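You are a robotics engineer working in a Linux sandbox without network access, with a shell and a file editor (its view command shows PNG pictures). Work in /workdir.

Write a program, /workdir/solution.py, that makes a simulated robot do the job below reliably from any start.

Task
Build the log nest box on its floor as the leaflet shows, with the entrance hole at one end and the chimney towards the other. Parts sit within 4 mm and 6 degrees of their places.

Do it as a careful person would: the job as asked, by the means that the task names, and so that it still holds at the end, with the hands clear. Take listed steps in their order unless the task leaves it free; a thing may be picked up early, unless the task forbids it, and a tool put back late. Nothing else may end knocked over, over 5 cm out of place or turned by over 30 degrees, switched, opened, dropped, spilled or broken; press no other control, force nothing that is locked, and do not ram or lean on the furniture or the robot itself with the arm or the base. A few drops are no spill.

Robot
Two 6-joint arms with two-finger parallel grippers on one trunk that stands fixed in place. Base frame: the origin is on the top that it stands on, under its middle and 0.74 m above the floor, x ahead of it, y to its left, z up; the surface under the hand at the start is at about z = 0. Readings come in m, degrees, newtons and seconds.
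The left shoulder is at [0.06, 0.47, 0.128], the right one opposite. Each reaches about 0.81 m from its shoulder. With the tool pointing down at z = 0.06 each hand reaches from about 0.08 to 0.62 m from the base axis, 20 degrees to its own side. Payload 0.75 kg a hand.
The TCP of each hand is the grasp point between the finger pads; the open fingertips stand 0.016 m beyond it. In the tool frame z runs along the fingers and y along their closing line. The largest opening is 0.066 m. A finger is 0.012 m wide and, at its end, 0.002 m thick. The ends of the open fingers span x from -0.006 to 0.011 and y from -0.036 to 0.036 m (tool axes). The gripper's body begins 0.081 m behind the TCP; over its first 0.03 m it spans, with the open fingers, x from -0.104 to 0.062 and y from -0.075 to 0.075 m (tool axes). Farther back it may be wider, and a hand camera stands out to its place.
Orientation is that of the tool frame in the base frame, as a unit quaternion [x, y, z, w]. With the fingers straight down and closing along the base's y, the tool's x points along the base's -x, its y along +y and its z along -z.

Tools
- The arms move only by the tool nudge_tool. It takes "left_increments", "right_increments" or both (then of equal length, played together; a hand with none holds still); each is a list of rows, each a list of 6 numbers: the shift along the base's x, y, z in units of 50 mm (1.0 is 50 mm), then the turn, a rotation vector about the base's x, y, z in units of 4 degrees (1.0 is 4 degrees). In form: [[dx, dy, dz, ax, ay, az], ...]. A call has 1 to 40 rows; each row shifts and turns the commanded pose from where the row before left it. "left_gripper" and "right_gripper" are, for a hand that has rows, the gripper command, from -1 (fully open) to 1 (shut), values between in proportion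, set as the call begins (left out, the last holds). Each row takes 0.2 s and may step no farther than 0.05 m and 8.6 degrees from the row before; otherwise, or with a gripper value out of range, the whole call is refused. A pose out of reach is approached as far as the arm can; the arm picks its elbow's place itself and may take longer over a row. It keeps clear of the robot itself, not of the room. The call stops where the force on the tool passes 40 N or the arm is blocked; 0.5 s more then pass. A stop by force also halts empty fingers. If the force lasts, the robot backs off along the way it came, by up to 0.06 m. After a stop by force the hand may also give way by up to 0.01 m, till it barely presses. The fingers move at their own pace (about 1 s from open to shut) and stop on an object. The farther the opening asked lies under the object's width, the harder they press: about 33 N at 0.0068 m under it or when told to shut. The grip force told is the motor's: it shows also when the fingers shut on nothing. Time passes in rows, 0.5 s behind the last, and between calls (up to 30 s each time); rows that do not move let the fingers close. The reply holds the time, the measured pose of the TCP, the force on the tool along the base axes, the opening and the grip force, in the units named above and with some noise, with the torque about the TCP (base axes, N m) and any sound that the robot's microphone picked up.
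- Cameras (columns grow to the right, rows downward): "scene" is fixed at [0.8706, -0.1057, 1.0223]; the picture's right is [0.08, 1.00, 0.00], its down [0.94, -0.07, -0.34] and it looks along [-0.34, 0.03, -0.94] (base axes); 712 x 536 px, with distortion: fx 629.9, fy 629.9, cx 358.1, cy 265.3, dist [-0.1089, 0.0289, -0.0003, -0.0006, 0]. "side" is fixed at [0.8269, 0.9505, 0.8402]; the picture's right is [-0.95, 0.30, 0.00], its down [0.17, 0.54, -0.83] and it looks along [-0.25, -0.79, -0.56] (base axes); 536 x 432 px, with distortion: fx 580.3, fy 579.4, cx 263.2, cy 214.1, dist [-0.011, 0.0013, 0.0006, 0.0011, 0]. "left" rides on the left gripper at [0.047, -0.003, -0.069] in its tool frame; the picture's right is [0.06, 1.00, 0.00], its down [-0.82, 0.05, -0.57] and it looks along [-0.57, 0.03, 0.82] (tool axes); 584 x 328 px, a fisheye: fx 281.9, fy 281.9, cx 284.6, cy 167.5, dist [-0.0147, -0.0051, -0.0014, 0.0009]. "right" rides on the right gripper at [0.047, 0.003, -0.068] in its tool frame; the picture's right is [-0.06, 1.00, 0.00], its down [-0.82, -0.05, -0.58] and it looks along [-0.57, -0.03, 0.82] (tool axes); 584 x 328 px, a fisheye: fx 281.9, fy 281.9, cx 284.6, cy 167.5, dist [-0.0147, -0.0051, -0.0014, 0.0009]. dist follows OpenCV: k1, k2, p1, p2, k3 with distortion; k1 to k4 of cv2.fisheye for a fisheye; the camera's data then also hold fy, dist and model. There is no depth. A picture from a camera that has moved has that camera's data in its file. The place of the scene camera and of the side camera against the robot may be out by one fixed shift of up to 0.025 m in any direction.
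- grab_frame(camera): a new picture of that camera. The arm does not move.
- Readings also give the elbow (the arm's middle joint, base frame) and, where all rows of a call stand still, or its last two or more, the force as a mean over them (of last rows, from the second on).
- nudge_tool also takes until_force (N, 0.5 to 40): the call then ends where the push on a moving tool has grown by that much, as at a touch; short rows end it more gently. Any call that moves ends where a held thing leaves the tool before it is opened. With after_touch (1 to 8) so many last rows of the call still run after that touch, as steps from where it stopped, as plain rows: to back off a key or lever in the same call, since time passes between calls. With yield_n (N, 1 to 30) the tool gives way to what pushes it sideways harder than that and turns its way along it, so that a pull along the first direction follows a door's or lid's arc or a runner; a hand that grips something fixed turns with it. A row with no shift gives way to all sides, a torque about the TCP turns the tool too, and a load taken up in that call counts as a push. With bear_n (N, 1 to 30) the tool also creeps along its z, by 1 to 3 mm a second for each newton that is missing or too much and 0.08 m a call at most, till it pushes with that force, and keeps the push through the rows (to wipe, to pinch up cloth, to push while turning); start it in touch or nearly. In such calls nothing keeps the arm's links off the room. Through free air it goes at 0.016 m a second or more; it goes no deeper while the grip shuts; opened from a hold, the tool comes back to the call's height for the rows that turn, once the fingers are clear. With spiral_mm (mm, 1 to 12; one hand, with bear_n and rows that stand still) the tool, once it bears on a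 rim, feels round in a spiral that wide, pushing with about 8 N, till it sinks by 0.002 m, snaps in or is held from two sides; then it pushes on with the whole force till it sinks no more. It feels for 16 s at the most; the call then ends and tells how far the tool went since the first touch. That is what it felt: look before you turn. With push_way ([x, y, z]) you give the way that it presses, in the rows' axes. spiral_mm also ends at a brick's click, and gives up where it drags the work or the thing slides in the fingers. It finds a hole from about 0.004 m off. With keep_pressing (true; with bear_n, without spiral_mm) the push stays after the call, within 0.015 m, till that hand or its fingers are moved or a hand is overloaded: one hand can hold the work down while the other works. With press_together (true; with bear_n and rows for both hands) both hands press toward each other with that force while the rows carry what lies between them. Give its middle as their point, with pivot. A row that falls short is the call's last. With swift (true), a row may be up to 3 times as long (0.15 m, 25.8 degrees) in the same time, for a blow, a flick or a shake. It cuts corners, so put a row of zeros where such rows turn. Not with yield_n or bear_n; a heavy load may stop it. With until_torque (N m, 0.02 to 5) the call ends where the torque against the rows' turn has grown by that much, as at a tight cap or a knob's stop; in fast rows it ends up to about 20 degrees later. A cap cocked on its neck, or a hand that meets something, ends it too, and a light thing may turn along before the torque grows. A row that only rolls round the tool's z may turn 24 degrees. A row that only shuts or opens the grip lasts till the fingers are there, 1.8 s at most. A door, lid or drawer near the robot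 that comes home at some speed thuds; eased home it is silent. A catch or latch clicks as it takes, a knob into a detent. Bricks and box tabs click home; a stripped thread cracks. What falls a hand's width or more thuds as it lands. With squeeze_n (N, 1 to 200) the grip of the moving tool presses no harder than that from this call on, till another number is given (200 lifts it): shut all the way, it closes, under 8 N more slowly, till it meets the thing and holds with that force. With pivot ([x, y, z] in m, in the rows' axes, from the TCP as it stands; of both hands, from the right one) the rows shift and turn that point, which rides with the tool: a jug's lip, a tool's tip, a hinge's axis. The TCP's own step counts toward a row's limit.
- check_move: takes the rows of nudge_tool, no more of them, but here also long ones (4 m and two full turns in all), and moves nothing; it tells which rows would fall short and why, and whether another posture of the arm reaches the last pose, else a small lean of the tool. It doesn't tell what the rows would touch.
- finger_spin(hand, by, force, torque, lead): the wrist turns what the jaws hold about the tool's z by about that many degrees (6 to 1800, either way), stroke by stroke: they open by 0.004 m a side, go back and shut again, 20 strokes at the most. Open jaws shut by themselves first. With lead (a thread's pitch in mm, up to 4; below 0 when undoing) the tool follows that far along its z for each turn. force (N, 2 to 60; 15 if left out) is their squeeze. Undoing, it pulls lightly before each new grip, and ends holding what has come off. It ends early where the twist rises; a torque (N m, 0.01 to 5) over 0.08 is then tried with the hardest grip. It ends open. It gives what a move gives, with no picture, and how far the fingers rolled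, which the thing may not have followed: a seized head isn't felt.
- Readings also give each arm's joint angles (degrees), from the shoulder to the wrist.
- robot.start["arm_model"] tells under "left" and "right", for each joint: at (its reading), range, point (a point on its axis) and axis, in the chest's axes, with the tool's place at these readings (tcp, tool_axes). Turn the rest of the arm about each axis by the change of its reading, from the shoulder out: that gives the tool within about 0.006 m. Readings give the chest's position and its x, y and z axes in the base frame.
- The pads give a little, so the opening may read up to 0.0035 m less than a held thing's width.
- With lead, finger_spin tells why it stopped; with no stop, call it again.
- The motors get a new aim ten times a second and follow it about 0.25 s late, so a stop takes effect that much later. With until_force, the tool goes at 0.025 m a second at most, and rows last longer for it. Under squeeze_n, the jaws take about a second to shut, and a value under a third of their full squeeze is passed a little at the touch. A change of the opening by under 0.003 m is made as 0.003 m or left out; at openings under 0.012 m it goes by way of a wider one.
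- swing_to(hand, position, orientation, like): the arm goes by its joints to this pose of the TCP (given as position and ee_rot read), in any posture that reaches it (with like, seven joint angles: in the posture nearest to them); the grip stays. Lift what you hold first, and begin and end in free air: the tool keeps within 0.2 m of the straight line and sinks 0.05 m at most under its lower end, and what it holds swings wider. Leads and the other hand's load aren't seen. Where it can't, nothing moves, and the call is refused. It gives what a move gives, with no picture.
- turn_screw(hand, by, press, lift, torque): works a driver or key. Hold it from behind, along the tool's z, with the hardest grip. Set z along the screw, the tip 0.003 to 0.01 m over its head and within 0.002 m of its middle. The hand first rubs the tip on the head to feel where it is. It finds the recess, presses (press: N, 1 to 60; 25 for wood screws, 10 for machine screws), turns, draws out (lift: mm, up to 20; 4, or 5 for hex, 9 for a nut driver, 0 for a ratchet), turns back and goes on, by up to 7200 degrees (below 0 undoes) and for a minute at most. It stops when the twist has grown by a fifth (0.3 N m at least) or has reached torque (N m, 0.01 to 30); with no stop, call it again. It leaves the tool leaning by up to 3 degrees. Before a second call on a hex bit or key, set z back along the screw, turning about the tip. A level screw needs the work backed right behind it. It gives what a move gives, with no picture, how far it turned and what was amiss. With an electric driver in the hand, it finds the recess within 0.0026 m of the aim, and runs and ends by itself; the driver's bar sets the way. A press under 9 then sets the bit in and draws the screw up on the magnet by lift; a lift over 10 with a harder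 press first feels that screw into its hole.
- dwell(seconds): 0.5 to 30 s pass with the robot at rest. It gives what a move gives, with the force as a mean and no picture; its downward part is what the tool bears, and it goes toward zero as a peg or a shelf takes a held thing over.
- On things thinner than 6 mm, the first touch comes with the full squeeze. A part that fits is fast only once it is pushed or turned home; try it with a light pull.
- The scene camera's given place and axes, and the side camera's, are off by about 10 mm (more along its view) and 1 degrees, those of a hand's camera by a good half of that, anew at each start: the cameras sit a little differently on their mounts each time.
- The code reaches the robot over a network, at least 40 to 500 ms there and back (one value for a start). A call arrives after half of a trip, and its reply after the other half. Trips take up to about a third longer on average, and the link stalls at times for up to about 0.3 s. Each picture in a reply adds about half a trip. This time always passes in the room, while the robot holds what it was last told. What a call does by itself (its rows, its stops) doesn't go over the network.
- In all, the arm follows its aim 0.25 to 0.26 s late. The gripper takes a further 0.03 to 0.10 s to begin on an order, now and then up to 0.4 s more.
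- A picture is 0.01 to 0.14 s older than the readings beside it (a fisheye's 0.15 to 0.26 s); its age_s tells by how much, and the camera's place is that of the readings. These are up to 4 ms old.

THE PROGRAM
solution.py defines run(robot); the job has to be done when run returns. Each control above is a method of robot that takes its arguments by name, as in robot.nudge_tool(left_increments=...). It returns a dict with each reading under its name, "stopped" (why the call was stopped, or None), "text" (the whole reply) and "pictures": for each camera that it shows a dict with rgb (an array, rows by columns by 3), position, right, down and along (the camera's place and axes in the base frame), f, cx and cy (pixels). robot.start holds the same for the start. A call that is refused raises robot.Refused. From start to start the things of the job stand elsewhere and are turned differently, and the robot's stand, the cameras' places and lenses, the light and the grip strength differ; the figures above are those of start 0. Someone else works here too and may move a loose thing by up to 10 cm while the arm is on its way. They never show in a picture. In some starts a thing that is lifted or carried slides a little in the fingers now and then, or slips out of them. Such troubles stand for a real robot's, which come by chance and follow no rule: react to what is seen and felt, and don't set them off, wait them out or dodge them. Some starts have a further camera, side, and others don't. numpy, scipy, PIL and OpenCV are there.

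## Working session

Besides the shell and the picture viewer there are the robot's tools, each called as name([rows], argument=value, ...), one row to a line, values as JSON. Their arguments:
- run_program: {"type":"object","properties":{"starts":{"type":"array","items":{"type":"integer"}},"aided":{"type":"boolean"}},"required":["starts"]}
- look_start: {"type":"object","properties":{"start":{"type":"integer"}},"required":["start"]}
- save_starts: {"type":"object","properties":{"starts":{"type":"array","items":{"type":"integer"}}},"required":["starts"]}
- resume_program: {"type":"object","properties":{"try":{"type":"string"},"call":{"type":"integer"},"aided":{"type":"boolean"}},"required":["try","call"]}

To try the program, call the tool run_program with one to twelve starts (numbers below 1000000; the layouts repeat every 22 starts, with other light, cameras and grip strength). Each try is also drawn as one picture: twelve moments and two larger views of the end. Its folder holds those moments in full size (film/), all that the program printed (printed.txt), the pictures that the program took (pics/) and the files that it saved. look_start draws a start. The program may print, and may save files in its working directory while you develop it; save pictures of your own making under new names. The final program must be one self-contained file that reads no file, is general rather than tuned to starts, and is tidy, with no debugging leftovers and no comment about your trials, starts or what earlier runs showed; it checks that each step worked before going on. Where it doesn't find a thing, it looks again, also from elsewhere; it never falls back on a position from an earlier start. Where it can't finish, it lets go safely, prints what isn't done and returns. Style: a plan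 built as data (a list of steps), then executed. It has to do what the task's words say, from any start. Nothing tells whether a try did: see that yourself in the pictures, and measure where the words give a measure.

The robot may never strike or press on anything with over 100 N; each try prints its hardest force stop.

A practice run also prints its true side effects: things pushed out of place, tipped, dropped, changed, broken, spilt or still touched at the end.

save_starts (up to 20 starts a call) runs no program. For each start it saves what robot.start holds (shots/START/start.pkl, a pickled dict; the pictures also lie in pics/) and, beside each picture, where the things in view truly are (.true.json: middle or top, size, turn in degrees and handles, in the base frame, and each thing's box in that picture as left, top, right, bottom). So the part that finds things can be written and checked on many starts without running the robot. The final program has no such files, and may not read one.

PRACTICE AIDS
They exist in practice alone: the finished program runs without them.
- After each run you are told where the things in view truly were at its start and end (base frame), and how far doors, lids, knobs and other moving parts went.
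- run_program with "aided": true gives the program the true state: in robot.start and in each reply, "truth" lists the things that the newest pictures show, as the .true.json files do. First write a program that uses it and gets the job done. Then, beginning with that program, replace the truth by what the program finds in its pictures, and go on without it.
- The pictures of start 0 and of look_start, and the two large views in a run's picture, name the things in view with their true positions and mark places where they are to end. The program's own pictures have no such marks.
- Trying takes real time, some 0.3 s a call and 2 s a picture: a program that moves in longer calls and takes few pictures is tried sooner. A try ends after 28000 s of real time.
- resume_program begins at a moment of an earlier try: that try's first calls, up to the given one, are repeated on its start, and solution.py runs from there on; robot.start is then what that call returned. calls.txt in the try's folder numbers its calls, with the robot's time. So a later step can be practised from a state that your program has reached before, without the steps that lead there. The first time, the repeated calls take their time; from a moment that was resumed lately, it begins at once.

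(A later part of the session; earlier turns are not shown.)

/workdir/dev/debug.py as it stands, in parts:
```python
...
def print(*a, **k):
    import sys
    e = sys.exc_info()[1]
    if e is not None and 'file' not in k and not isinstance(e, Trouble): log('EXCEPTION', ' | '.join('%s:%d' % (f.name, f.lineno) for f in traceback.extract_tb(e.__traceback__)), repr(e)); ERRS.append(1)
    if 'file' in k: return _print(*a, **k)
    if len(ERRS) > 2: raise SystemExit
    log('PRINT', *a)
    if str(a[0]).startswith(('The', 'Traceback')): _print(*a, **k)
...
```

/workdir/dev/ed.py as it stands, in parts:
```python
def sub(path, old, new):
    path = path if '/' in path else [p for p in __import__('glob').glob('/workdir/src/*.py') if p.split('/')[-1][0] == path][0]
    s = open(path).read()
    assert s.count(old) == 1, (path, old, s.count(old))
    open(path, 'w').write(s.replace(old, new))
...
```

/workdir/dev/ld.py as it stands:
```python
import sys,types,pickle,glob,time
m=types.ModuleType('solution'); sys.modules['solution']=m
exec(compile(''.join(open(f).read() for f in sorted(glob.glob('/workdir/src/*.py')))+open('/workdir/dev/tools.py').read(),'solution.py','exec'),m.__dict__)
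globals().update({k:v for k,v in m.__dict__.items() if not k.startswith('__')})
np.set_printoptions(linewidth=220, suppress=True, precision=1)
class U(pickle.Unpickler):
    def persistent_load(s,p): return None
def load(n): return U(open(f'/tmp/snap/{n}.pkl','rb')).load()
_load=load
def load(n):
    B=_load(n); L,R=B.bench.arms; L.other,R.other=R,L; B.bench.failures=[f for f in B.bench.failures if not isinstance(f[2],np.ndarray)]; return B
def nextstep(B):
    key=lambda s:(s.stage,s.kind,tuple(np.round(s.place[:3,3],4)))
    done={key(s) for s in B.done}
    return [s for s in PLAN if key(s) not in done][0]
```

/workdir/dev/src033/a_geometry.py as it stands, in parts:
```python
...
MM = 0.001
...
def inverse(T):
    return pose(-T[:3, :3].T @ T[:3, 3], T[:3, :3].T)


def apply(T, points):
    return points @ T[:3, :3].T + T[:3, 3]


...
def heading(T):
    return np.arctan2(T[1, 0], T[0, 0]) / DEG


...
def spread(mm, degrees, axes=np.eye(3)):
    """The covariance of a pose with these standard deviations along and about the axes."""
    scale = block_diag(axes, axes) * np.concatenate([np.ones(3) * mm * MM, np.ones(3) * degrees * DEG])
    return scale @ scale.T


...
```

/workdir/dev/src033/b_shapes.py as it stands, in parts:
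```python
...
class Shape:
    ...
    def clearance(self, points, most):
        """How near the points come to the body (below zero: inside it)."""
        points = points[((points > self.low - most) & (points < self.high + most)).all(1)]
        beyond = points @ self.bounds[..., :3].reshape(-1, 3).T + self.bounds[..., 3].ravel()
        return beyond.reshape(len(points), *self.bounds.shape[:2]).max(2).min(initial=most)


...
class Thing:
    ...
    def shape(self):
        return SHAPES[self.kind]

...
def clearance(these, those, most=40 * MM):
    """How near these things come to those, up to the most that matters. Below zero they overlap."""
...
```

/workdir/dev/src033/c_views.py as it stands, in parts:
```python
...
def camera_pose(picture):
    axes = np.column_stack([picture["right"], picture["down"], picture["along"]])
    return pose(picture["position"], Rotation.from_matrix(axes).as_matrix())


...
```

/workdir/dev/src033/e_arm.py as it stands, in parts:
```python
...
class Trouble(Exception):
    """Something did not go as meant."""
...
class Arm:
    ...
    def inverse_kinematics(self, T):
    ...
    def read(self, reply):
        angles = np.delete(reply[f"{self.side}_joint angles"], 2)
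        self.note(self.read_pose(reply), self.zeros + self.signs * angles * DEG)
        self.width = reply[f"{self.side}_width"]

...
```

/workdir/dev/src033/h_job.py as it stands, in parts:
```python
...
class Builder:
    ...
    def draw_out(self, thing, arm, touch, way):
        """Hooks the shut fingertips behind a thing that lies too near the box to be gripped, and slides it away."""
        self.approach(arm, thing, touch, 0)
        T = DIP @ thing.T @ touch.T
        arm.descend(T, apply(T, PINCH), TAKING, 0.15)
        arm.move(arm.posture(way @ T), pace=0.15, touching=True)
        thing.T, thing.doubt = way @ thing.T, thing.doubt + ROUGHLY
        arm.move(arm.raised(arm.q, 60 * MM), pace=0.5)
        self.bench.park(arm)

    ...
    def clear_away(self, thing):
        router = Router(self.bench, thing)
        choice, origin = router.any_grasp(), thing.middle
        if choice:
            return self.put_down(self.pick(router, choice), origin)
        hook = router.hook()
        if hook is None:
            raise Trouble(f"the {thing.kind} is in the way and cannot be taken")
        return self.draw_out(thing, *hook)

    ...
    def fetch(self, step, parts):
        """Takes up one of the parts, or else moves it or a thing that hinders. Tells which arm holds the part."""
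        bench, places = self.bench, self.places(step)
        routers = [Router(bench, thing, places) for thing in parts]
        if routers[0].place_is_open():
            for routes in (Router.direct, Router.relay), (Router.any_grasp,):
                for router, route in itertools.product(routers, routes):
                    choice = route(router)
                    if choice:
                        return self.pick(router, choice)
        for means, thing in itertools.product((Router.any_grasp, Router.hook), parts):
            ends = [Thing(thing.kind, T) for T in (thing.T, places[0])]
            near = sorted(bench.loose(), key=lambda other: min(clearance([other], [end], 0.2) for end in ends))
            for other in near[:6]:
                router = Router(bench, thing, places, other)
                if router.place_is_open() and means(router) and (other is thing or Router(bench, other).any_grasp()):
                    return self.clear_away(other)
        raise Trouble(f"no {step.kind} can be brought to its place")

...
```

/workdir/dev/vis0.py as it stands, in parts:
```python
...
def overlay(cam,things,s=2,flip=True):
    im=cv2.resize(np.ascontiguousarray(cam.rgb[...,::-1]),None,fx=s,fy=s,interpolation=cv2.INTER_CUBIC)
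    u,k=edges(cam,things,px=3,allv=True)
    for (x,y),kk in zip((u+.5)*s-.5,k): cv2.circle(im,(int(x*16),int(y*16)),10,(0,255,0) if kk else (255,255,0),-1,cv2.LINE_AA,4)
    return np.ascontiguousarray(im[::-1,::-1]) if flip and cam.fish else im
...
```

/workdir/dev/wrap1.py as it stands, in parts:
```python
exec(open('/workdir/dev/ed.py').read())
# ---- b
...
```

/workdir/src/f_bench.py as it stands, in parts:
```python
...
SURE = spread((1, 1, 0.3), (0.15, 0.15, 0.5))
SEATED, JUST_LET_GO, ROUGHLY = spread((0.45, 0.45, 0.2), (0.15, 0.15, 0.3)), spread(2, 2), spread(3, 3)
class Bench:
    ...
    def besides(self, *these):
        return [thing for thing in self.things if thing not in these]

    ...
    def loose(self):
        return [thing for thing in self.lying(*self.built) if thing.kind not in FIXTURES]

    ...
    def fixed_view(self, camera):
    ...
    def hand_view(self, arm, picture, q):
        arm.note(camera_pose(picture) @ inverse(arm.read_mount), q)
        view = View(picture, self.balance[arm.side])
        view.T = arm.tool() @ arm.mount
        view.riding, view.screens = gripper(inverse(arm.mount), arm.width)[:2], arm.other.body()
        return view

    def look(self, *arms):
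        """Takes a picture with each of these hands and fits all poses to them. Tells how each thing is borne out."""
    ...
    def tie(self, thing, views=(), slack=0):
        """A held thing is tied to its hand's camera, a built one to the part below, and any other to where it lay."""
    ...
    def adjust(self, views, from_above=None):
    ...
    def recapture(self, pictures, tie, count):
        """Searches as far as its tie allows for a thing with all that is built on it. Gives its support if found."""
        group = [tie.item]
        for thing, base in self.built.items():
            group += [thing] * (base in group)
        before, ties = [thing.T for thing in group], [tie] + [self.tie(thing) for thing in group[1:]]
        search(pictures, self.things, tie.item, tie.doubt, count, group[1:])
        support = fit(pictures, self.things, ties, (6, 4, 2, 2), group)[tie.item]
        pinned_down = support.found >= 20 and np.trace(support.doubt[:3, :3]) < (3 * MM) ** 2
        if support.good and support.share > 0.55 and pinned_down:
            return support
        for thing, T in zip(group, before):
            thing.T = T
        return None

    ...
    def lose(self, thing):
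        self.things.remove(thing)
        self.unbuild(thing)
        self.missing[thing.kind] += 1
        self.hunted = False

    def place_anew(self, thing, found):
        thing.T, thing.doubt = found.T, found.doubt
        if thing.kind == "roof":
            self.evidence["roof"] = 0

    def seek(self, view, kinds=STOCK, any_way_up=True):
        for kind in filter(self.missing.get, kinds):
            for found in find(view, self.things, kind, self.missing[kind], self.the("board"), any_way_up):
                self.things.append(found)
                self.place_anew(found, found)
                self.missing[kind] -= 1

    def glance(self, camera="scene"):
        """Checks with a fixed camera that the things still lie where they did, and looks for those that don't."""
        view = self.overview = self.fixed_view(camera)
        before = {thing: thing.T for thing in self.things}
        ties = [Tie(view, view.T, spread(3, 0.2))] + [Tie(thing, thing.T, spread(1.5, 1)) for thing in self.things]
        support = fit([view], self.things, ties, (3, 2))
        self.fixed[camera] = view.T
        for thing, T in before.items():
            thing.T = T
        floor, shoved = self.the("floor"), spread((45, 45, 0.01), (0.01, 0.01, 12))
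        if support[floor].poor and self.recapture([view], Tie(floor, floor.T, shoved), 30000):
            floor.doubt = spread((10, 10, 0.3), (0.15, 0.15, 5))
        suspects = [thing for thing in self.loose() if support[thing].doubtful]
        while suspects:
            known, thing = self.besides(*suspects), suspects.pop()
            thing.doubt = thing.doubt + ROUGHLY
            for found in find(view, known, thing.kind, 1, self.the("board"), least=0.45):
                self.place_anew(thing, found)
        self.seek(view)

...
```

View /workdir/v/a.png

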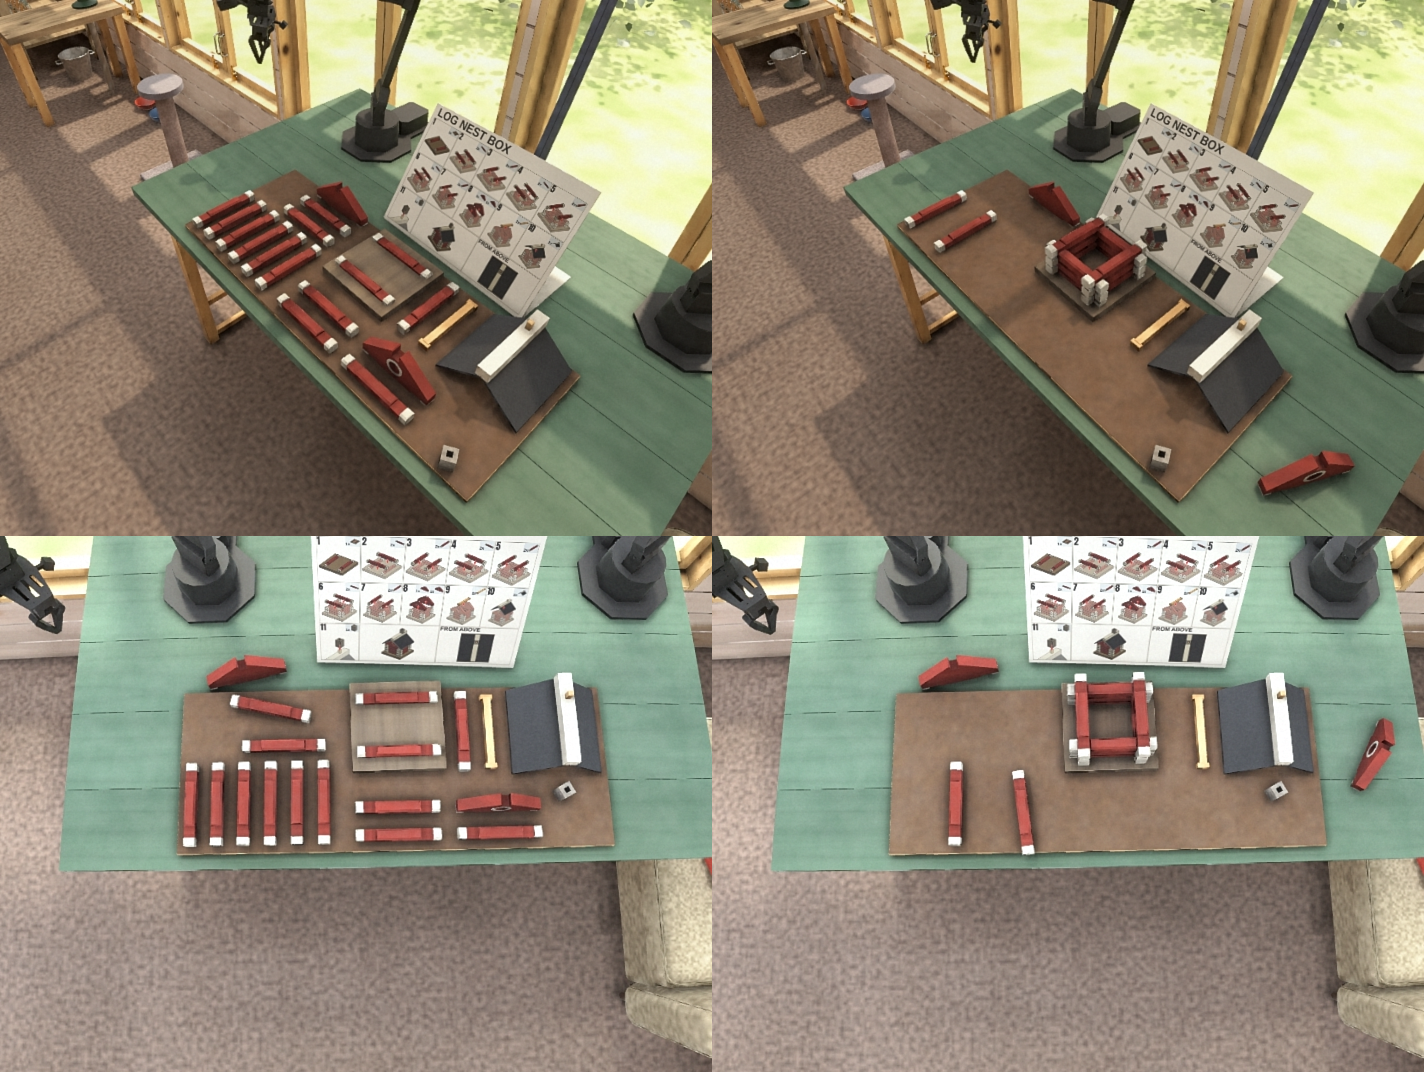

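```bash
cd /workdir; cat src/d_finding.py
```

```text
# ---------------------------------------------------------------- finding things in a picture

BOARD_TOP = 12 * MM
FEET = {"log": 0.8 * MM, "ridge pole": 0.4 * MM}
CELL = 3 * MM
AREA = np.stack(np.meshgrid(np.arange(0.06, 0.86, CELL), np.arange(-0.8, 0.8, CELL), indexing="ij"), -1)

# The ways in which each kind of thing can lie.
UPRIGHT, TIPPED = np.eye(4), turn("x", 90)
RESTS = {kind: [UPRIGHT] for kind in ("board", "leaflet", "floor", "roof")}
RESTS.update({kind: [UPRIGHT, TIPPED] for kind in ("log", "plain gable", "entrance gable", "ridge pole", "chimney")})
ROLLS = {"log": [UPRIGHT, TIPPED], "ridge pole": [UPRIGHT, TIPPED], "chimney": [UPRIGHT, TIPPED, turn("y", 90)]}
FIXTURES = "board", "leaflet", "floor"


def white_balance(rgb):
    """The gains that give the board, seen round the red parts, its usual colour."""
    rgb = cv2.blur(rgb.astype(np.float32), (3, 3))
    red = cv2.morphologyEx(np.uint8(rgb[..., 0] > 1.75 * rgb[..., 1] + 8), cv2.MORPH_OPEN, np.ones((4, 4)))
    away = cv2.distanceTransform(1 - red, cv2.DIST_L2, 3)
    around = rgb[(away > 6) & (away < 16)]
    around = around[(around[:, 0] > 1.08 * around[:, 1]) & (around[:, 0] < 1.6 * around[:, 1])]
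    return BOARD_RGB / np.median(around, axis=0) if len(around) > 200 else np.ones(3)


def levelled(T):
    """The pose after the least turn that sets one of its axes upright."""
    axis = T[:3, np.abs(T[2, :3]).argmax()]
    hinge = np.cross(axis, (0, 0, np.sign(axis[2])))
    return moved(T, [0, 0, 0, *unit(hinge) * np.arcsin(np.linalg.norm(hinge))])


def lay(thing, board):
    """Lowers a thing on to the board or the table. Tells whether it is sure to lie level there."""
    corners = apply(thing.T, thing.shape.corners)
    on_board = np.zeros(9, bool)
    if board is not None and thing.kind != "board":
        local = apply(inverse(board.T), np.vstack([corners, thing.middle]))
        on_board = (np.abs(local[:, :2]) < board.shape.high[:2]).all(1)
    thing.T = shift(z=BOARD_TOP * on_board[-1] + FEET.get(thing.kind, 0) - corners[:, 2].min()) @ thing.T
    level = on_board.all() or not on_board.any() or thing.kind in ("floor", "leaflet")
    thing.doubt = spread((10, 10, 0.3), (0.15, 0.15, 5)) if level else spread((10, 10, 3), (2, 2, 5))
    return level


def over_table(points, board):
    """Whether points are over the table, whose far edge runs just beyond the board."""
    away = points[..., :2] - board.middle[:2]
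    return (away[..., 0] < 0.22) & (np.abs(away[..., 1]) < 0.7)


def probes(kind, rest):
    """Groups of points on a lying thing that show one colour, and groups beside it that lack its main colour."""
    thing = Thing(kind, rest)
    corners = apply(rest, thing.shape.corners)
    low, high = corners.min(0), corners.max(0)
    xs, ys = (np.linspace(a + 4 * MM, b - 4 * MM, int(np.clip((b - a) / (6 * MM), 3, 25)) | 1)
              for a, b in zip(low[:2], high[:2]))
    eye = np.array([0, 0, 100.0])
    rays = unit(np.array([(x, y, 0) for x in xs for y in ys]) - eye)
    depth, colours, owner = cast([thing], eye, rays)
    points = (eye + rays * depth[:, None] + (0, 0, BOARD_TOP * (kind not in ("board", "leaflet")) - low[2]))[owner == 0]
    colours = colours[owner == 0]
    groups = [(colour, True, points[(colours == colour) & ((points[:, 0] > 0) == half)])
              for colour in set(colours) if colour < ANY for half in (False, True)]
    main = np.bincount(colours[colours < ANY]).argmax()
    for outward in np.vstack([np.eye(3)[:2], -np.eye(3)[:2]]):
        rim = points[points @ outward > (points @ outward).max() - MM]
        groups.append((main, False, rim + outward * (12 * MM + (high - low).max() / 60)))
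    most = 18 if (high - low).max() < 0.3 else 90
    return [(colour, shows, np.random.default_rng(0).permutation(group)[:most if shows else most // 3])
            for colour, shows, group in groups if len(group)]


def sightings(view, known, kind, rest, board):
    """Poses at which the colours that the known things leave unexplained suit this kind of thing, best first."""
    *_, colour, owner = view.render(known, (0, 0), view.size, 2)
    explained = (owner >= 0) & (colour != BOARD) | np.isin(colour, (FINGER, HIDDEN))
    taken = cv2.resize(np.float32(explained), tuple(view.size))
    groups, margin, maps = probes(kind, rest), int(0.55 / CELL), {}

    def seen_from_above(colour, level):
        if (colour, level) not in maps:
            pixels = view.pixels(np.dstack([AREA, np.full(AREA.shape[:2], level * 6 * MM)]))
            free = (1 - sample(taken, pixels)) * view.holds(pixels)
            seen = free * sample(view.map(colour), pixels) + (1 - free) * 0.2
            maps[colour, level] = np.pad(seen, margin, constant_values=0.2)
        return maps[colour, level]

    rows, columns = AREA.shape[:2]
    score, yaw = np.zeros((2, rows, columns), np.float32)
    for degrees in range(-30, 31, 3) if kind == "leaflet" else range(-180, 180, 5):
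        product = 1.0
        for colour, shows, points in groups:
            cells = np.round(apply(turn("z", degrees), points) / (CELL, CELL, 6 * MM)).astype(int) + (margin, margin, 0)
            mean = sum(seen_from_above(colour, k)[i:i + rows, j:j + columns] for i, j, k in cells) / len(cells)
            product *= mean if shows else 1 - 0.7 * mean
        yaw[product > score] = degrees
        score = np.maximum(score, product)
    score **= 1 / (len(groups) - 4)
    if board is not None:
        outside = (np.abs((AREA - board.T[:2, 3]) @ board.T[:2, :2]) - board.shape.high[:2]).max(2)
        score *= np.clip(1.2 - outside / 0.3, 0, 1) * over_table(AREA, board)
    while score.max() > 0.15:
        i, j = np.unravel_index(score.argmax(), score.shape)
        yield shift(*AREA[i, j]) @ turn("z", yaw[i, j]) @ rest
        score[max(i - 6, 0):i + 7, max(j - 6, 0):j + 7] = 0


def suitability(rgb, colours):
    return np.where(colours == ANY, 0.35, likeness(rgb, colours, 0.3))


def preference(views, known, thing, rival=None):
    """From -1 to 1: how much better the pictures suit a thing than a rival, or nothing, where the two differ."""
    values = [np.zeros(20)]
    for view in views:
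        box = view.pixels(np.vstack([apply(each.T, each.shape.corners) for each in (thing, rival) if each]))
        low, high = np.maximum(box.min(0), 0), np.minimum(box.max(0), view.size)
        if (high - low > 2).all():
            stride = max(1.5, np.sqrt(np.prod(high - low) / 4000))
            pixels, _, own, _ = view.render(known + [thing], low, high, stride)
            _, _, other, _ = view.render(known + [rival] * bool(rival), low, high, stride)
            differ = (own != other) & (own != HIDDEN) & (other != HIDDEN)
            rgb = sample(view.image, pixels)[differ]
            values.append(suitability(rgb, own[differ]) - suitability(rgb, other[differ]))
    return np.concatenate(values).mean()


def peg_shows(view, roof):
    """From -1 to 1: whether the picture shows the outline of a roof's peg against that roof."""
    line = view.outline([roof], 2)
    line = line.keep(((line.before == PINE) | (line.after == PINE)) & (line.before != ANY) & (line.after != ANY))
    _, trust = view.measure(line, 2)
    return np.where(trust > 0, 1, -1).sum() / (len(trust) + 25)


def patches(shape):
    """Points spread over a body's skin, the way that each faces, and its colour."""
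    size = shape.high - shape.low
    counts = np.maximum(2, np.round(size / np.sqrt(size @ np.roll(size, 1) / 110))).astype(int)
    grid = [low + extent * (np.arange(count) + 0.5) / count for low, extent, count in zip(shape.low, size, counts)]
    found = []
    for normal in np.vstack([np.eye(3), -np.eye(3)]):
        plane = np.array(list(itertools.product(*([0] if n else line for n, line in zip(normal, grid)))))
        rays = unit(plane - 100 * normal)
        near, way, colour = shape.cast(100 * normal, rays)
        found += [(100 * normal + ray * far, normal, tint) for ray, far, tint in zip(rays[near], way, colour)
                  if far < np.inf and tint < ANY]
    return map(np.array, zip(*found))


def novelty(view, known, colours):
    """On a coarse grid: how much better each pixel suits these colours than the known things, and their depth."""
    pixels, depth, expected, _ = view.render(known, (0, 0), view.size, 2)
    rgb, open_to_view = sample(view.image, pixels), (expected != HIDDEN) & (expected != FINGER)
    gains = np.zeros((ANY, *depth.shape), np.float32)
    for colour in colours:
        gain = (likeness(rgb, colour, 0.3) - suitability(rgb, expected)) * open_to_view
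        gains[colour] = cv2.GaussianBlur(gain, (0, 0), 0.8)
    return gains, np.minimum(depth, 9)


def blots(view, gain, depth, size):
    """Points in the room behind the blots of a gain that are no wider than that size."""
    _, labels, boxes, _ = cv2.connectedComponentsWithStats(np.uint8(cv2.erode(gain, np.ones((2, 2))) > 0.3))
    rows, columns = np.nonzero((labels > 0) & (boxes[labels, 2:4].max(2) * 2 * depth / view.focal[0] < 1.5 * size))
    if not len(rows):
        return []
    rays = view.rays(2 * np.column_stack([columns, rows]))
    return list(view.T[:3, 3] + rays * (depth[rows, columns, None] - 25 * MM))


def relief(things):
    """The height of what lies in each cell of the area."""
    eye = np.array([0.4, 0, 100])
    rays = unit(np.insert(AREA, 2, 0, 2).reshape(-1, 3) - eye)
    return (eye[2] + rays[:, 2] * cast(things, eye, rays)[0]).reshape(AREA.shape[:2])


def tumble(views, known, kind, near, reach):
    """The pose in which a fallen thing, resting on whatever lies there, best explains what the known things don't."""
    shape, random = SHAPES[kind], np.random.default_rng(0)
    points, normals, colours = patches(shape)
    maps, main = [novelty(view, known, set(colours)) for view in views], np.bincount(colours).argmax()
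    size = np.linalg.norm(shape.high - shape.low)
    seeds = [seed for view, (gains, depth) in zip(views, maps) for seed in blots(view, gains[main], depth, size)
             if (np.abs(seed - near)[:2] < reach).all()]
    if not seeds:
        return None
    ground, centre = relief(known), points.mean(0)

    def ranking(R, at):
        """Drops the poses on to the relief, and ranks them by the colours seen and by how firmly they rest."""
        levers, facing = (np.float32(vectors @ R.transpose(0, 2, 1)) for vectors in (points - centre, normals))
        cells = (levers[..., :2] + at[:, None, :2] - AREA[0, 0]) / CELL + 0.5
        i, j = np.clip(cells, 0, np.array(ground.shape) - 1).astype(int).T
        gaps = levers[..., 2] - ground[i.T, j.T]
        at[:, 2] = -gaps.min(1)
        sides = [np.where(sign * levers[..., k] > 0, gaps, 1).min(1) for k in (0, 1) for sign in (1, -1)]
        wobble = np.max(sides, axis=0) + at[:, 2]
        score, skin = -wobble / (70 * MM), levers + np.float32(at[:, None])
        for view, (gains, depth) in zip(views, maps):
            towards = np.float32(view.T[:3, 3]) - skin
            far = np.linalg.norm(towards, axis=2)
            u, v = np.clip(view.pixels(skin) / 2 + 0.5, 0, np.array(depth.shape[::-1]) - 1).astype(int).T
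            shown = np.maximum(0, (facing * towards).sum(2) / far) * (far < depth[v.T, u.T] + 8 * MM)
            score += (shown * gains[colours, v.T, u.T]).sum(1) * 4 / (len(points) * len(views))
        return np.argsort(-score)

    count = 10000
    tilts = Rotation.from_rotvec(random.normal(size=(count, 3)) * random.choice([0, 10, 25, 45], (count, 1)) * DEG)
    yaws = Rotation.from_rotvec(random.uniform(-np.pi, np.pi, (count, 1)) * (0, 0, 1))
    R = (yaws * tilts).as_matrix() @ random.choice(RESTS[kind], count)[:, :3, :3]
    at = random.choice(seeds, count) - (R @ (random.choice(points[colours == main], count) - centre)[..., None])[..., 0]
    for scale in 14, 10, 7, 4, 2:
        best = np.repeat(ranking(R, at)[:60], 40)
        steps = random.normal(size=(len(best), 6)) * scale * np.repeat([MM, DEG], 3)
        steps *= random.uniform(size=(len(best), 1))
        R, at = Rotation.from_rotvec(steps[:, 3:]).as_matrix() @ R[best], at[best] + steps[:, :3]
    best = ranking(R, at)[0]
    return Thing(kind, pose(at[best] - R[best] @ centre, R[best]), spread(5, 5))


def refine(views, known, thing, board, reach=6):
    """Fits a thing that lies roughly so to the pictures. Tells what share of its outline they bear out."""
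    lay(thing, board)
    degrees = 0.7 / np.linalg.norm(thing.shape.high - thing.shape.low)
    search(views, known + [thing], thing, spread((reach, reach, 0.01), (0.01, 0.01, degrees)), 1200)
    lay(thing, board)
    return fit(views, known + [thing], [Tie(thing, thing.T, thing.doubt)], (3, 2, 2), [thing])[thing].share


def fallen(views, known, kind, board, near, reach):
    """The ways in which a fallen thing may lie, each with the share of its outline that the pictures bear out."""
    rough = tumble(views, known, kind, near, reach)
    if rough is None or not over_table(rough.middle, board):
        return
    for roll in ROLLS.get(kind, [UPRIGHT]) + [turn("x", 45), turn("x", -45)] * (kind in ROLLS):
        thing, flat = replace(rough, T=rough.T @ roll), Thing(kind, levelled(rough.T @ roll))
        if lay(flat, board) and abs(flat.middle[2] - thing.middle[2]) < 4 * MM and distance(flat.T, thing.T)[1] < 6:
            yield refine(views[-1:], known, flat, board), flat
        else:
            support = fit(views, known + [thing], [Tie(thing, thing.T, spread(3, 4))], (5, 3, 2, 2), [thing])
            yield 0.85 * support[thing].share, thing


def likeliest(views, known, tried, count=1, least=0.35):
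    """Up to count of the tried things that outline and colours bear out best, and that overlap no others."""
    tried = [(share, preference(views, known, thing), thing) for share, thing in tried if share > least]
    found = []
    for share, colouring, thing in sorted(tried, key=lambda entry: -entry[0] * entry[1]):
        core = apply(thing.T, 0.7 * thing.shape.skin) + 0.3 * thing.middle - 0.3 * thing.T[:3, 3]
        depth = min((other.shape.clearance(apply(inverse(other.T), core), MM)
                     for other in known + found if other.kind != "board"), default=0)
        coloured = colouring > (0 if thing.kind in FIXTURES else min(0.2, 0.8 - share))
        if len(found) < count and coloured and (depth > -2 * MM or thing.kind == "roof"):
            thing.T = thing.T @ turn("x", 180 * (thing.kind in ROLLS and thing.T[2, 2] < 0))
            found.append(thing)
    return found


def find(view, known, kind, count, board, any_way_up=True, least=0.35):
    """Up to count things of a kind that the picture shows besides the known ones."""
    tried = []
    if any_way_up and board and kind not in FIXTURES:
        tried += fallen([view], known, kind, board, board.middle - (0.05, 0, 0), (0.27, 0.62))
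    for rest in RESTS[kind][:1 + any_way_up]:
        own = []
        for T in sightings(view, known, kind, rest, board):
            if len(own) == count + 4:
                break
            if all(np.linalg.norm((other.T - T)[:2, 3]) > 30 * MM for share, other in own if share > 0.5):
                thing = Thing(kind, T)
                own.append((refine([view], known, thing, board), thing))
        tried += own
    return likeliest([view], known, tried, count, least)
```

```bash
cd /workdir; cat src/c_views.py; ls runs/033_start187/pics | grep png | sed -n '95,135p' | tr '\n' ' '
```

```text
# ---------------------------------------------------------------- pictures, and fitting poses to them

def likeness(rgb, colour, shade=1.0):
    """From 0 to 1: how well pixels suit a colour, which may lie in shade with that share of the light."""
    red, green, blue = np.moveaxis(np.log(rgb + 4), -1, 0)
    a, b, spread_a, spread_b, slope, dark, light = np.moveaxis(TINTS[colour], -1, 0)
    redder, bluer = red - green - a, blue - green - b
    lit, shaded = (np.maximum(0, np.maximum(np.log(dark * share + 4) - green, green - np.log(light + 4))) / 0.15
                   for share in (1, shade))
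    off_hue = (redder / spread_a) ** 2 + ((bluer - slope * redder) / spread_b) ** 2
    off_light = np.minimum(lit ** 2, 2 + shaded ** 2)
    return (1 / (1 + (off_hue + off_light) / 6) ** 2).astype(np.float32)


def developed(rgb, balance):
    """The balanced picture, with burnt-out reds and greens raised as far as the blue beside them suggests."""
    red, green, blue = np.moveaxis(rgb * balance, -1, 0)
    burnt, warmth = np.clip((rgb - 220.0) / 20, 0, 1), np.maximum(1, (green + 1) / (blue + 1))
    green = green * warmth ** (0.35 * burnt[..., 1])
    return np.float32(np.dstack([red + burnt[..., 0] * np.maximum(0, green * warmth ** 0.6 - red), green, blue]))


def sample(image, pixels):
    where = pixels.reshape(pixels.shape[0], -1, 2).astype(np.float32)
    values = cv2.remap(image, where, None, cv2.INTER_LINEAR, borderMode=cv2.BORDER_REPLICATE)
    return values.reshape(pixels.shape[:-1] + image.shape[2:])


def camera_pose(picture):
    axes = np.column_stack([picture["right"], picture["down"], picture["along"]])
    return pose(picture["position"], Rotation.from_matrix(axes).as_matrix())


class Outline:
    """Points where a picture should show a border between two colours."""

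    def __init__(self, **columns):
        self.__dict__.update(columns)

    def keep(self, chosen):
        return Outline(**{name: column[chosen] for name, column in self.__dict__.items()})


class View:
    """A picture with its lens, the camera's pose in the room, and the robot's parts that are in the way."""

    def __init__(self, picture, balance=1.0):
        self.image = developed(picture["rgb"], balance)
        self.size = np.array(self.image.shape[1::-1])
        self.focal = np.array([picture["f"], picture.get("fy", picture["f"])])
        self.centre = np.array([picture["cx"], picture["cy"]])
        self.fisheye = picture.get("model") == "fisheye"
        self.lens = np.array(picture.get("dist", np.zeros(5)), float)
        self.T = camera_pose(picture)
        self.riding, self.screens, self.maps = [], [], {}
        self.subjects, self.weight = None, 1.0

    def map(self, colour, blur=1.2):
        if (colour, blur) not in self.maps:
            self.maps[colour, blur] = cv2.GaussianBlur(likeness(self.image, colour), (0, 0), blur)
        return self.maps[colour, blur]

    def project(self, local):
        x, y, z = np.moveaxis(local, -1, 0)
        k = self.lens
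        if self.fisheye:
            radius = np.maximum(np.hypot(x, y), 1e-9)
            angle = np.arctan2(radius, z)
            scale = angle * np.polyval([*k[3::-1], 1], angle ** 2) / radius
            return np.stack([x * scale, y * scale], -1) * self.focal + self.centre
        x, y = x / np.maximum(z, MM), y / np.maximum(z, MM)
        r2 = np.minimum(x * x + y * y, 1.0)
        scale = 1 + r2 * (k[0] + r2 * (k[1] + r2 * k[4]))
        flat = [x * scale + 2 * k[2] * x * y + k[3] * (r2 + 2 * x * x),
                y * scale + k[2] * (r2 + 2 * y * y) + 2 * k[3] * x * y]
        return np.stack(flat, -1) * self.focal + self.centre

    def pixels(self, points):
        return self.project(apply(inverse(self.T), points))

    def holds(self, pixels):
        inside = ((pixels > 3) & (pixels < self.size - 4)).all(-1)
        return inside & (np.linalg.norm(pixels - self.centre, axis=-1) < 275) if self.fisheye else inside

    def rays(self, pixels):
        matrix = np.array([[self.focal[0], 0, self.centre[0]], [0, self.focal[1], self.centre[1]], [0, 0, 1]])
        undistort = cv2.fisheye.undistortPoints if self.fisheye else cv2.undistortPoints
        flat = undistort(np.array(pixels, float).reshape(-1, 1, 2), matrix, self.lens).reshape(-1, 2)
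        return unit(np.column_stack([flat, np.ones(len(flat))])) @ self.T[:3, :3].T

    def cast(self, things, rays):
        in_the_way = self.screens + [Thing(thing.kind, self.T @ thing.T) for thing in self.riding]
        return cast(things + in_the_way, self.T[:3, 3], rays)

    def render(self, things, low, high, stride):
        """A grid of pixels, and the depth, the colour and the number of the thing that each should show."""
        pixels = np.stack(np.meshgrid(*map(np.arange, low, high, (stride, stride))), -1)
        depth, colour, owner = (column.reshape(pixels.shape[:2]) for column in self.cast(things, self.rays(pixels)))
        return pixels, depth, np.where(self.holds(pixels), colour, HIDDEN), owner

    def outline(self, things, spacing=5, subjects=None, blind=(FINGER, HIDDEN)):
        eye, pixel = self.T[:3, 3], 1 / self.focal[0]
        parts = []
        for thing in subjects or self.subjects or things:
            shape, number = thing.shape, things.index(thing)
            towards = apply(inverse(thing.T), eye) - shape.points
            size = np.linalg.norm(towards, axis=1) * pixel
            stride = np.maximum(1, np.round(spacing * size / MM)).astype(int)
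            k = np.flatnonzero(((shape.count + stride // 2) % stride == 0) & (shape.inset > 1.2 * size))
            k = k[((towards[k] * shape.front[k]).sum(1) > 0) | ((towards[k] * shape.back[k]).sum(1) > 0)]
            tangents = shape.tangents[k] @ thing.T[:3, :3].T
            parts.append((apply(thing.T, shape.points[k]), tangents, np.full(len(k), number)))
        point, tangent, owner = map(np.concatenate, zip(*parts))
        ray = unit(point - eye)
        line = Outline(point=point, tangent=tangent, owner=owner, ray=ray, depth=np.linalg.norm(point - eye, axis=1),
                       pixel=self.pixels(point), side=unit(np.cross(ray, tangent)) * pixel)
        line = line.keep(self.holds(line.pixel) & (ray @ self.T[:3, 2] > 0.3))

        def beside(step):
            found = self.cast(things, np.vstack([line.ray - step * line.side, line.ray + step * line.side]))
            return [column.reshape(2, -1) for column in found]

        depth, (line.before, line.after), owner = beside(0.02)
        in_shadow = (owner[0] != owner[1]) & (depth.max(0) < line.depth + 1.2 * MM)
        line = line.keep((depth.min(0) > line.depth - 0.7 * MM) & (line.before != line.after) & ~in_shadow
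                         & ~np.isin(line.before, blind) & ~np.isin(line.after, blind))
        _, (before, after), _ = beside(2.5)
        line = line.keep((before == line.before) & (after == line.after))
        along = unit(self.pixels(line.point + 1e-5 * line.tangent) - line.pixel)
        normal = along[:, ::-1] * (-1, 1)
        aside = self.pixels(line.point + 0.01 * line.side * line.depth[:, None])
        stretch = ((aside - line.pixel) * normal).sum(1) / 0.01
        line.normal = normal * np.sign(stretch)[:, None]
        line.pull = line.side * (np.abs(stretch) / line.depth / pixel ** 2)[:, None]
        return line

    def measure(self, line, reach):
        """How many pixels beside each point its border truly lies, and how far to trust that."""
        if not len(line.pixel):
            return np.zeros(0), np.zeros(0)
        steps = np.arange(-reach - 3, reach + 4)
        across = line.pixel[:, None] + steps[:, None] * line.normal[:, None]
        along = line.normal[:, None, ::-1] * (1, -1)
        profile = sum(sample(self.image, across + k * along) for k in (-1, 0, 1)) / 3
        before, after = (profile[:, :-6] + profile[:, 1:-5]) / 2, (profile[:, 5:-1] + profile[:, 6:]) / 2
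        suits, first, second = 1.0, line.before[:, None], line.after[:, None]
        for rgb, own, other in (before, first, second), (after, second, first):
            crevice = 0.4 * (other == PINE) * (rgb[..., 1] < 40)
            suits *= np.where(own == ANY, 1 - 0.9 * likeness(rgb, other), np.maximum(likeness(rgb, own, 0.3), crevice))
        change = unit(after - before)
        slope = profile[:, 2:] - profile[:, :-2]
        early, here, late = ((slope[:, k:k + 2 * reach + 1] * change).sum(2) for k in (1, 2, 3))
        score = np.sqrt(suits) * np.minimum(here / 40, 1) * ((here >= early) & (here > late) & (suits > 0.02))
        score = score * np.exp(-0.5 * (steps[3:-3] / (reach + 1)) ** 2)
        row, best = np.arange(len(score)), score.argmax(1)
        window = (profile[row[:, None], best[:, None] + np.arange(7)] * change[row, best][:, None]).sum(2)
        rise = np.maximum(np.diff(window, axis=1), 0) ** 2
        offset = best - reach + rise @ (np.arange(6) - 2.5) / (rise.sum(1) + 1e-6)
        return offset, self.weight * np.minimum(1, 2.5 * score[row, best]) * (score[row, best] > 0.06)


@dataclass
class Tie:
    """What is known beforehand: the item's pose is near offset, taken from the base's pose if there is a base."""
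    item: object
    offset: np.ndarray
    doubt: np.ndarray
    base: object = None

    def rows(self, columns):
        J = np.zeros((6, 6 * len(columns)))
        J[:, columns[self.item]] = np.eye(6)
        expected = self.offset if self.base is None else self.base.T @ self.offset
        if self.base in columns:
            J[:, columns[self.base]] = -np.eye(6)
            J[:3, columns[self.base]][:, 3:] = cross_matrix(expected[:3, 3] - self.base.T[:3, 3])
        scale = np.linalg.inv(np.linalg.cholesky(self.doubt))
        return scale @ J, scale @ gap(expected, self.item.T)


class Support:
    """How well a fit is borne out: by what share of the outline, in all and for the worst way of sliding."""

    def __init__(self, normals, found, doubt):
        self.expected, self.found, self.doubt = len(found), found.sum(), doubt
        self.share = self.found / (self.expected + 2)
        borne_out, in_all = (part.T @ part + 3 * np.eye(3) for part in (normals[found], normals))
        self.weakest = eigh(borne_out, in_all, eigvals_only=True)[0]
        self.good = self.found >= 8 and self.share > 0.4 and self.weakest > 0.3
        self.doubtful = self.expected >= 15 and not self.good
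        self.poor = self.doubtful and (self.share < 0.33 or self.weakest < 0.22)


def edge_rows(view, things, line, columns):
    """How the outline moves in the picture when the camera or a thing moves."""
    J = np.zeros((len(line.pixel), 6 * len(columns)))
    for item, own, sign in [(view, slice(None), -1)] + [(thing, line.owner == n, 1) for n, thing in enumerate(things)]:
        if item in columns:
            pull, lever = line.pull[own], line.point[own] - item.T[:3, 3]
            J[own, columns[item]] = sign * np.hstack([pull, np.cross(lever, pull)])
    return J


def solve(J, offset, trust, prior, wanted, reach):
    """The step that suits most of the measured offsets, its covariance, and which offsets it suits."""
    step = np.zeros(J.shape[1])
    for tolerance in reach, reach / 2, max(reach / 4, 0.5), max(reach / 4, 0.5):
        weighted = J.T * (trust / (1 + ((offset - J @ step) / tolerance) ** 2))
        doubt = np.linalg.inv(weighted @ J + prior.T @ prior)
        step = doubt @ (weighted @ offset + prior.T @ wanted)
    return step, doubt, (trust > 0) & (np.abs(offset - J @ step) < 1.2)


def fit(views, things, ties, reaches, subjects=None):
    """Moves the tied cameras and things until their outlines lie on the borders in the pictures."""
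    columns = {tie.item: slice(6 * n, 6 * n + 6) for n, tie in enumerate(ties)}
    for reach in reaches:
        lines = [view.outline(things, 5 if reach < 6 else 8, subjects) for view in views]
        offset, trust = map(np.concatenate, zip(*(view.measure(line, reach) for view, line in zip(views, lines))))
        J = np.vstack([edge_rows(view, things, line, columns) for view, line in zip(views, lines)])
        prior, wanted = map(np.concatenate, zip(*(tie.rows(columns) for tie in ties)))
        step, doubt, found = solve(J, offset, trust, prior, wanted, reach)
        for item, column in columns.items():
            item.T = moved(item.T, step[column])
    owner = np.concatenate([line.owner for line in lines])
    source = np.repeat(np.arange(len(views)), [len(line.owner) for line in lines])
    normals = unit(np.vstack([line.pull for line in lines]))
    return {item: Support(normals[numbers == n], found[numbers == n], doubt[columns[item], columns[item]])
            for group, numbers in ((things, owner), (views, source)) for n, item in enumerate(group) if item in columns}


def best_motion(views, lines, colours, stack, blur):
    """The motion of the outlines after which the colours suit their own sides best and the opposite ones least."""
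    score = np.zeros(len(stack))
    for view, line in zip(views, lines):
        line = line.keep(np.isin(line.before, colours) | np.isin(line.after, colours))
        line = line.keep(slice(None, None, 1 + len(line.pixel) // 150))
        pixels = view.pixels(line.point @ stack[:, :3, :3].transpose(0, 2, 1) + stack[:, None, :3, 3])
        for colour in colours:
            inward = (1 + blur) * line.normal * (1.0 * (line.after == colour) - (line.before == colour))[:, None]
            own = inward.any(1)
            if own.any():
                inside, outside = (sample(view.map(colour, blur), pixels[:, own] + k * inward[own]) for k in (1, -1))
                score += (inside - outside).sum(1)
    return stack[score.argmax()]


def search(views, things, item, doubt, count, riders=()):
    """Tries poses that the doubt allows for a camera, or a thing with its riders, ever nearer to the best so far."""
    random = np.random.default_rng(0)
    for scale, blur, number in (1.3, 3, count), (0.45, 2, count // 4), (0.15, 1.2, count // 4):
        steps = random.normal(size=(number, 6)) @ np.linalg.cholesky(doubt).T * scale
        steps[0] = 0
        stack = motions(item.T[:3, 3], steps)
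        if item in views:
            item.T = inverse(best_motion([item], [item.outline(things, 9)], [RED, PINE, SLATE], stack, blur)) @ item.T
        else:
            colours = [colour for colour in set(item.shape.colours) if colour < ANY]
            lines = [view.outline(things, 5, [item, *riders]) for view in views]
            motion = best_motion(views, lines, colours, stack, blur)
            for thing in item, *riders:
                thing.T = motion @ thing.T


def find_mount(shots, mount):
    """The camera's pose on its hand, from the fingers' outlines in pictures with known openings."""
    hand, views = shift(z=1), [view for view, _ in shots]

    def outlines(camera):
        for view, width in shots:
            view.T = camera
            yield view.outline(gripper(hand, width), 8, blind=(HIDDEN,))

    shifts = np.array(list(itertools.product(*[np.arange(-16, 17, 2) * MM] * 3, [0], [0], [0])))
    motion = best_motion(views, list(outlines(hand @ mount)), [FINGER], motions(np.zeros(3), shifts), 2)
    camera = inverse(motion) @ hand @ mount
    prior = np.linalg.inv(np.linalg.cholesky(spread(8, 0.7)))
    for reach in 6, 4, 3, 2, 2:
        lines = list(outlines(camera))
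        offset, trust = map(np.concatenate, zip(*(view.measure(line, reach) for view, line in zip(views, lines))))
        J = np.vstack([edge_rows(view, [], line, {view: slice(6)}) for view, line in zip(views, lines)])
        camera = moved(camera, solve(J, offset, trust, prior, prior @ gap(hand @ mount, camera), reach)[0])
    return inverse(hand) @ camera
191_right.png 193_right.png 198_right.png 202_right.png 203_left.png 204_scene.png 206_right.png 207_left.png 208_scene.png 210_right.png 211_left.png 212_scene.png 214_right.png 215_left.png 216_scene.png 218_right.png 219_left.png 220_scene.png 222_right.png 223_left.png 224_scene.png 227_right.png 228_left.png 229_scene.png 230_scene.png 232_right.png 234_right.png 238_right.png 240_right.png 242_left.png 243_scene.png 245_right.png 246_left.png 247_scene.png 249_right.png 250_left.png 251_scene.png 254_right.png 255_left.png 256_scene.png 257_scene.png 
```

```bash
cd /workdir; export OMP_NUM_THREADS=1; ls runs/033_start187/pics | grep png | sed -n '135,145p' | tr '\n' ' '; sed -n '255,266p' runs/033_start187/calls.txt | tr '\n' ';'; cat > dev/a2.py <<'E'
exec(open('/workdir/dev/ld.py').read())
import json
def pic(run,n):
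    p=json.load(open(f'runs/{run}/pics/{n}.json')); p['rgb']=cv2.imread(f'runs/{run}/pics/{n}.png')[...,::-1]; return p
ims=[]
for snap,run,sc,names in ('035_start178_400','033_start178',333,(335,337)),:
    B=load(snap); b=B.bench; arm=b.arms[1]
    for t in [t for t in b.loose() if t.kind=='log']: b.lose(t)
    b.missing['log']=3
    b.grab=lambda cam: pic(run,f'{sc}_scene')
    b.seek(b.fixed_view('scene'))
    for t in b.loose():
        if t.kind=='log': t.doubt=SURE+spread((1,1,.01),(.01,.01,.5)); print('log',t.middle*1e3,heading(t.T))
    for n in names:
        P=pic(run,f'{n}_right'); arm.width=.046
        q=arm.inverse_kinematics(camera_pose(P)@inverse(arm.read_mount))
        v=b.hand_view(arm,P,q); sup=b.adjust({arm:v})
        for t in b.loose():
            if t.kind=='log': print(n,'log',t.middle*1e3,'%.0f'%heading(t.T),'%d/%d'%(sup[t].found,sup[t].expected),sup[t].good)
        ims.append(overlay(v,b.things,1.))
cv2.imwrite('v/a.png',np.hstack(ims))
E
timeout 500 python3 dev/a2.py
```

```text
257_scene.png 259_right.png 261_right.png 265_scene.png 267_right.png 269_right.png 273_right.png 277_right.png 278_left.png 279_scene.png 281_right.png 255 440.9 s grab_frame;256 441.3 s grab_frame;257 441.7 s grab_frame;258 445.4 s nudge_tool;259 445.6 s grab_frame;260 446.1 s grab_frame;261 446.5 s grab_frame;262 449.0 s nudge_tool;263 451.2 s nudge_tool;264 451.5 s grab_frame;265 451.9 s grab_frame;266 452.3 s grab_frame;log [ 574.  -494.4   23.5] -0.30731071687088873
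log [ 574.5 -441.7   23.6] 179.82162909648125
log [645.7 114.3  23.5] -90.29950250206325
335 log [ 574.3 -494.3   23.5] -0 70/72 True
335 log [ 573.6 -441.9   23.6] 180 68/101 True
335 log [645.7 114.3  23.5] -90 0/0 False
337 log [ 574.3 -494.5   23.5] -0 51/55 True
337 log [ 571.5 -494.3   23.6] 180 31/35 True
337 log [645.7 114.3  23.5] -90 0/0 False
```

```bash
cd /workdir; export OMP_NUM_THREADS=1; cat dev/ed.py; python3 - <<'E'
exec(open('/workdir/dev/ed.py').read())
sub('d', '''def likeliest(views, known, tried, count=1, least=0.35):''', '''def overlaps(thing, others):
    """Whether the core of a solid thing would lie inside one of the others."""
    core = apply(thing.T, 0.7 * thing.shape.skin) + 0.3 * thing.middle - 0.3 * thing.T[:3, 3]
    return thing.kind != "roof" and any(other.shape.clearance(apply(inverse(other.T), core), MM) < -2 * MM
                                        for other in others if other.kind != "board")


def likeliest(views, known, tried, count=1, least=0.35):''')
sub('d', '''        core = apply(thing.T, 0.7 * thing.shape.skin) + 0.3 * thing.middle - 0.3 * thing.T[:3, 3]
        depth = min((other.shape.clearance(apply(inverse(other.T), core), MM)
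                     for other in known + found if other.kind != "board"), default=0)
        coloured''', '''        coloured''')
sub('d', '''coloured and (depth > -2 * MM or thing.kind == "roof"):''', '''coloured and not overlaps(thing, known + found):''')
sub('f', '''        if support.good and support.share > 0.55 and pinned_down:
''', '''        mistaken = tie.item in self.loose() and overlaps(tie.item, self.besides(tie.item))
        if support.good and support.share > 0.55 and pinned_down and not mistaken:
''')
sub('f', '''    def place_anew(self, thing, found):''', '''    def distrust(self, *things):
        """Marks things as roughly placed, so that they get a close look."""
        for thing in things:
            thing.doubt = thing.doubt + ROUGHLY

    def place_anew(self, thing, found):''')
sub('f', '''            known, thing = self.besides(*suspects), suspects.pop()
            thing.doubt = thing.doubt + ROUGHLY
''', '''            known, thing = self.besides(*suspects), suspects.pop()
            self.distrust(thing)
''')
sub('h', '''        thing.T, thing.doubt = way @ thing.T, thing.doubt + ROUGHLY
''', '''        thing.T = way @ thing.T
        self.bench.distrust(thing)
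''')
sub('h', '''        raise Trouble(f"no {step.kind} can be brought to its place")''', '''        bench.distrust(*parts, *near[:6])
        raise Trouble(f"no {step.kind} can be brought to its place")''')
sub('h', '''        if hook is None:
''', '''        if hook is None:
            self.bench.distrust(thing)
''')
E
timeout 500 python3 dev/a2.py
```

```text
def sub(path, old, new):
    path = path if '/' in path else [p for p in __import__('glob').glob('/workdir/src/*.py') if p.split('/')[-1][0] == path][0]
    s = open(path).read()
    assert s.count(old) == 1, (path, old, s.count(old))
    open(path, 'w').write(s.replace(old, new))
def between(path, a, b, new):
    path = path if '/' in path else [p for p in __import__('glob').glob('/workdir/src/*.py') if p.split('/')[-1][0] == path][0]
    s = open(path).read()
    assert s.count(a) == 1, (path, a, s.count(a))
    i = s.index(a); j = s.index(b, i) if b else len(s)
    open(path, 'w').write(s[:i] + new + s[j:])
log [ 574.  -494.4   23.5] -0.30731071687088873
log [ 574.5 -441.7   23.6] 179.82162909648125
log [645.7 114.3  23.5] -90.29950250206325
335 log [ 574.3 -494.3   23.5] -0 70/72 True
335 log [ 573.6 -441.9   23.6] 180 68/101 True
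335 log [645.7 114.3  23.5] -90 0/0 False
337 log [ 574.3 -494.5   23.5] -0 51/55 True
337 log [ 573.6 -441.9   23.6] 180 13/128 False
337 log [645.7 114.3  23.5] -90 0/0 False
```

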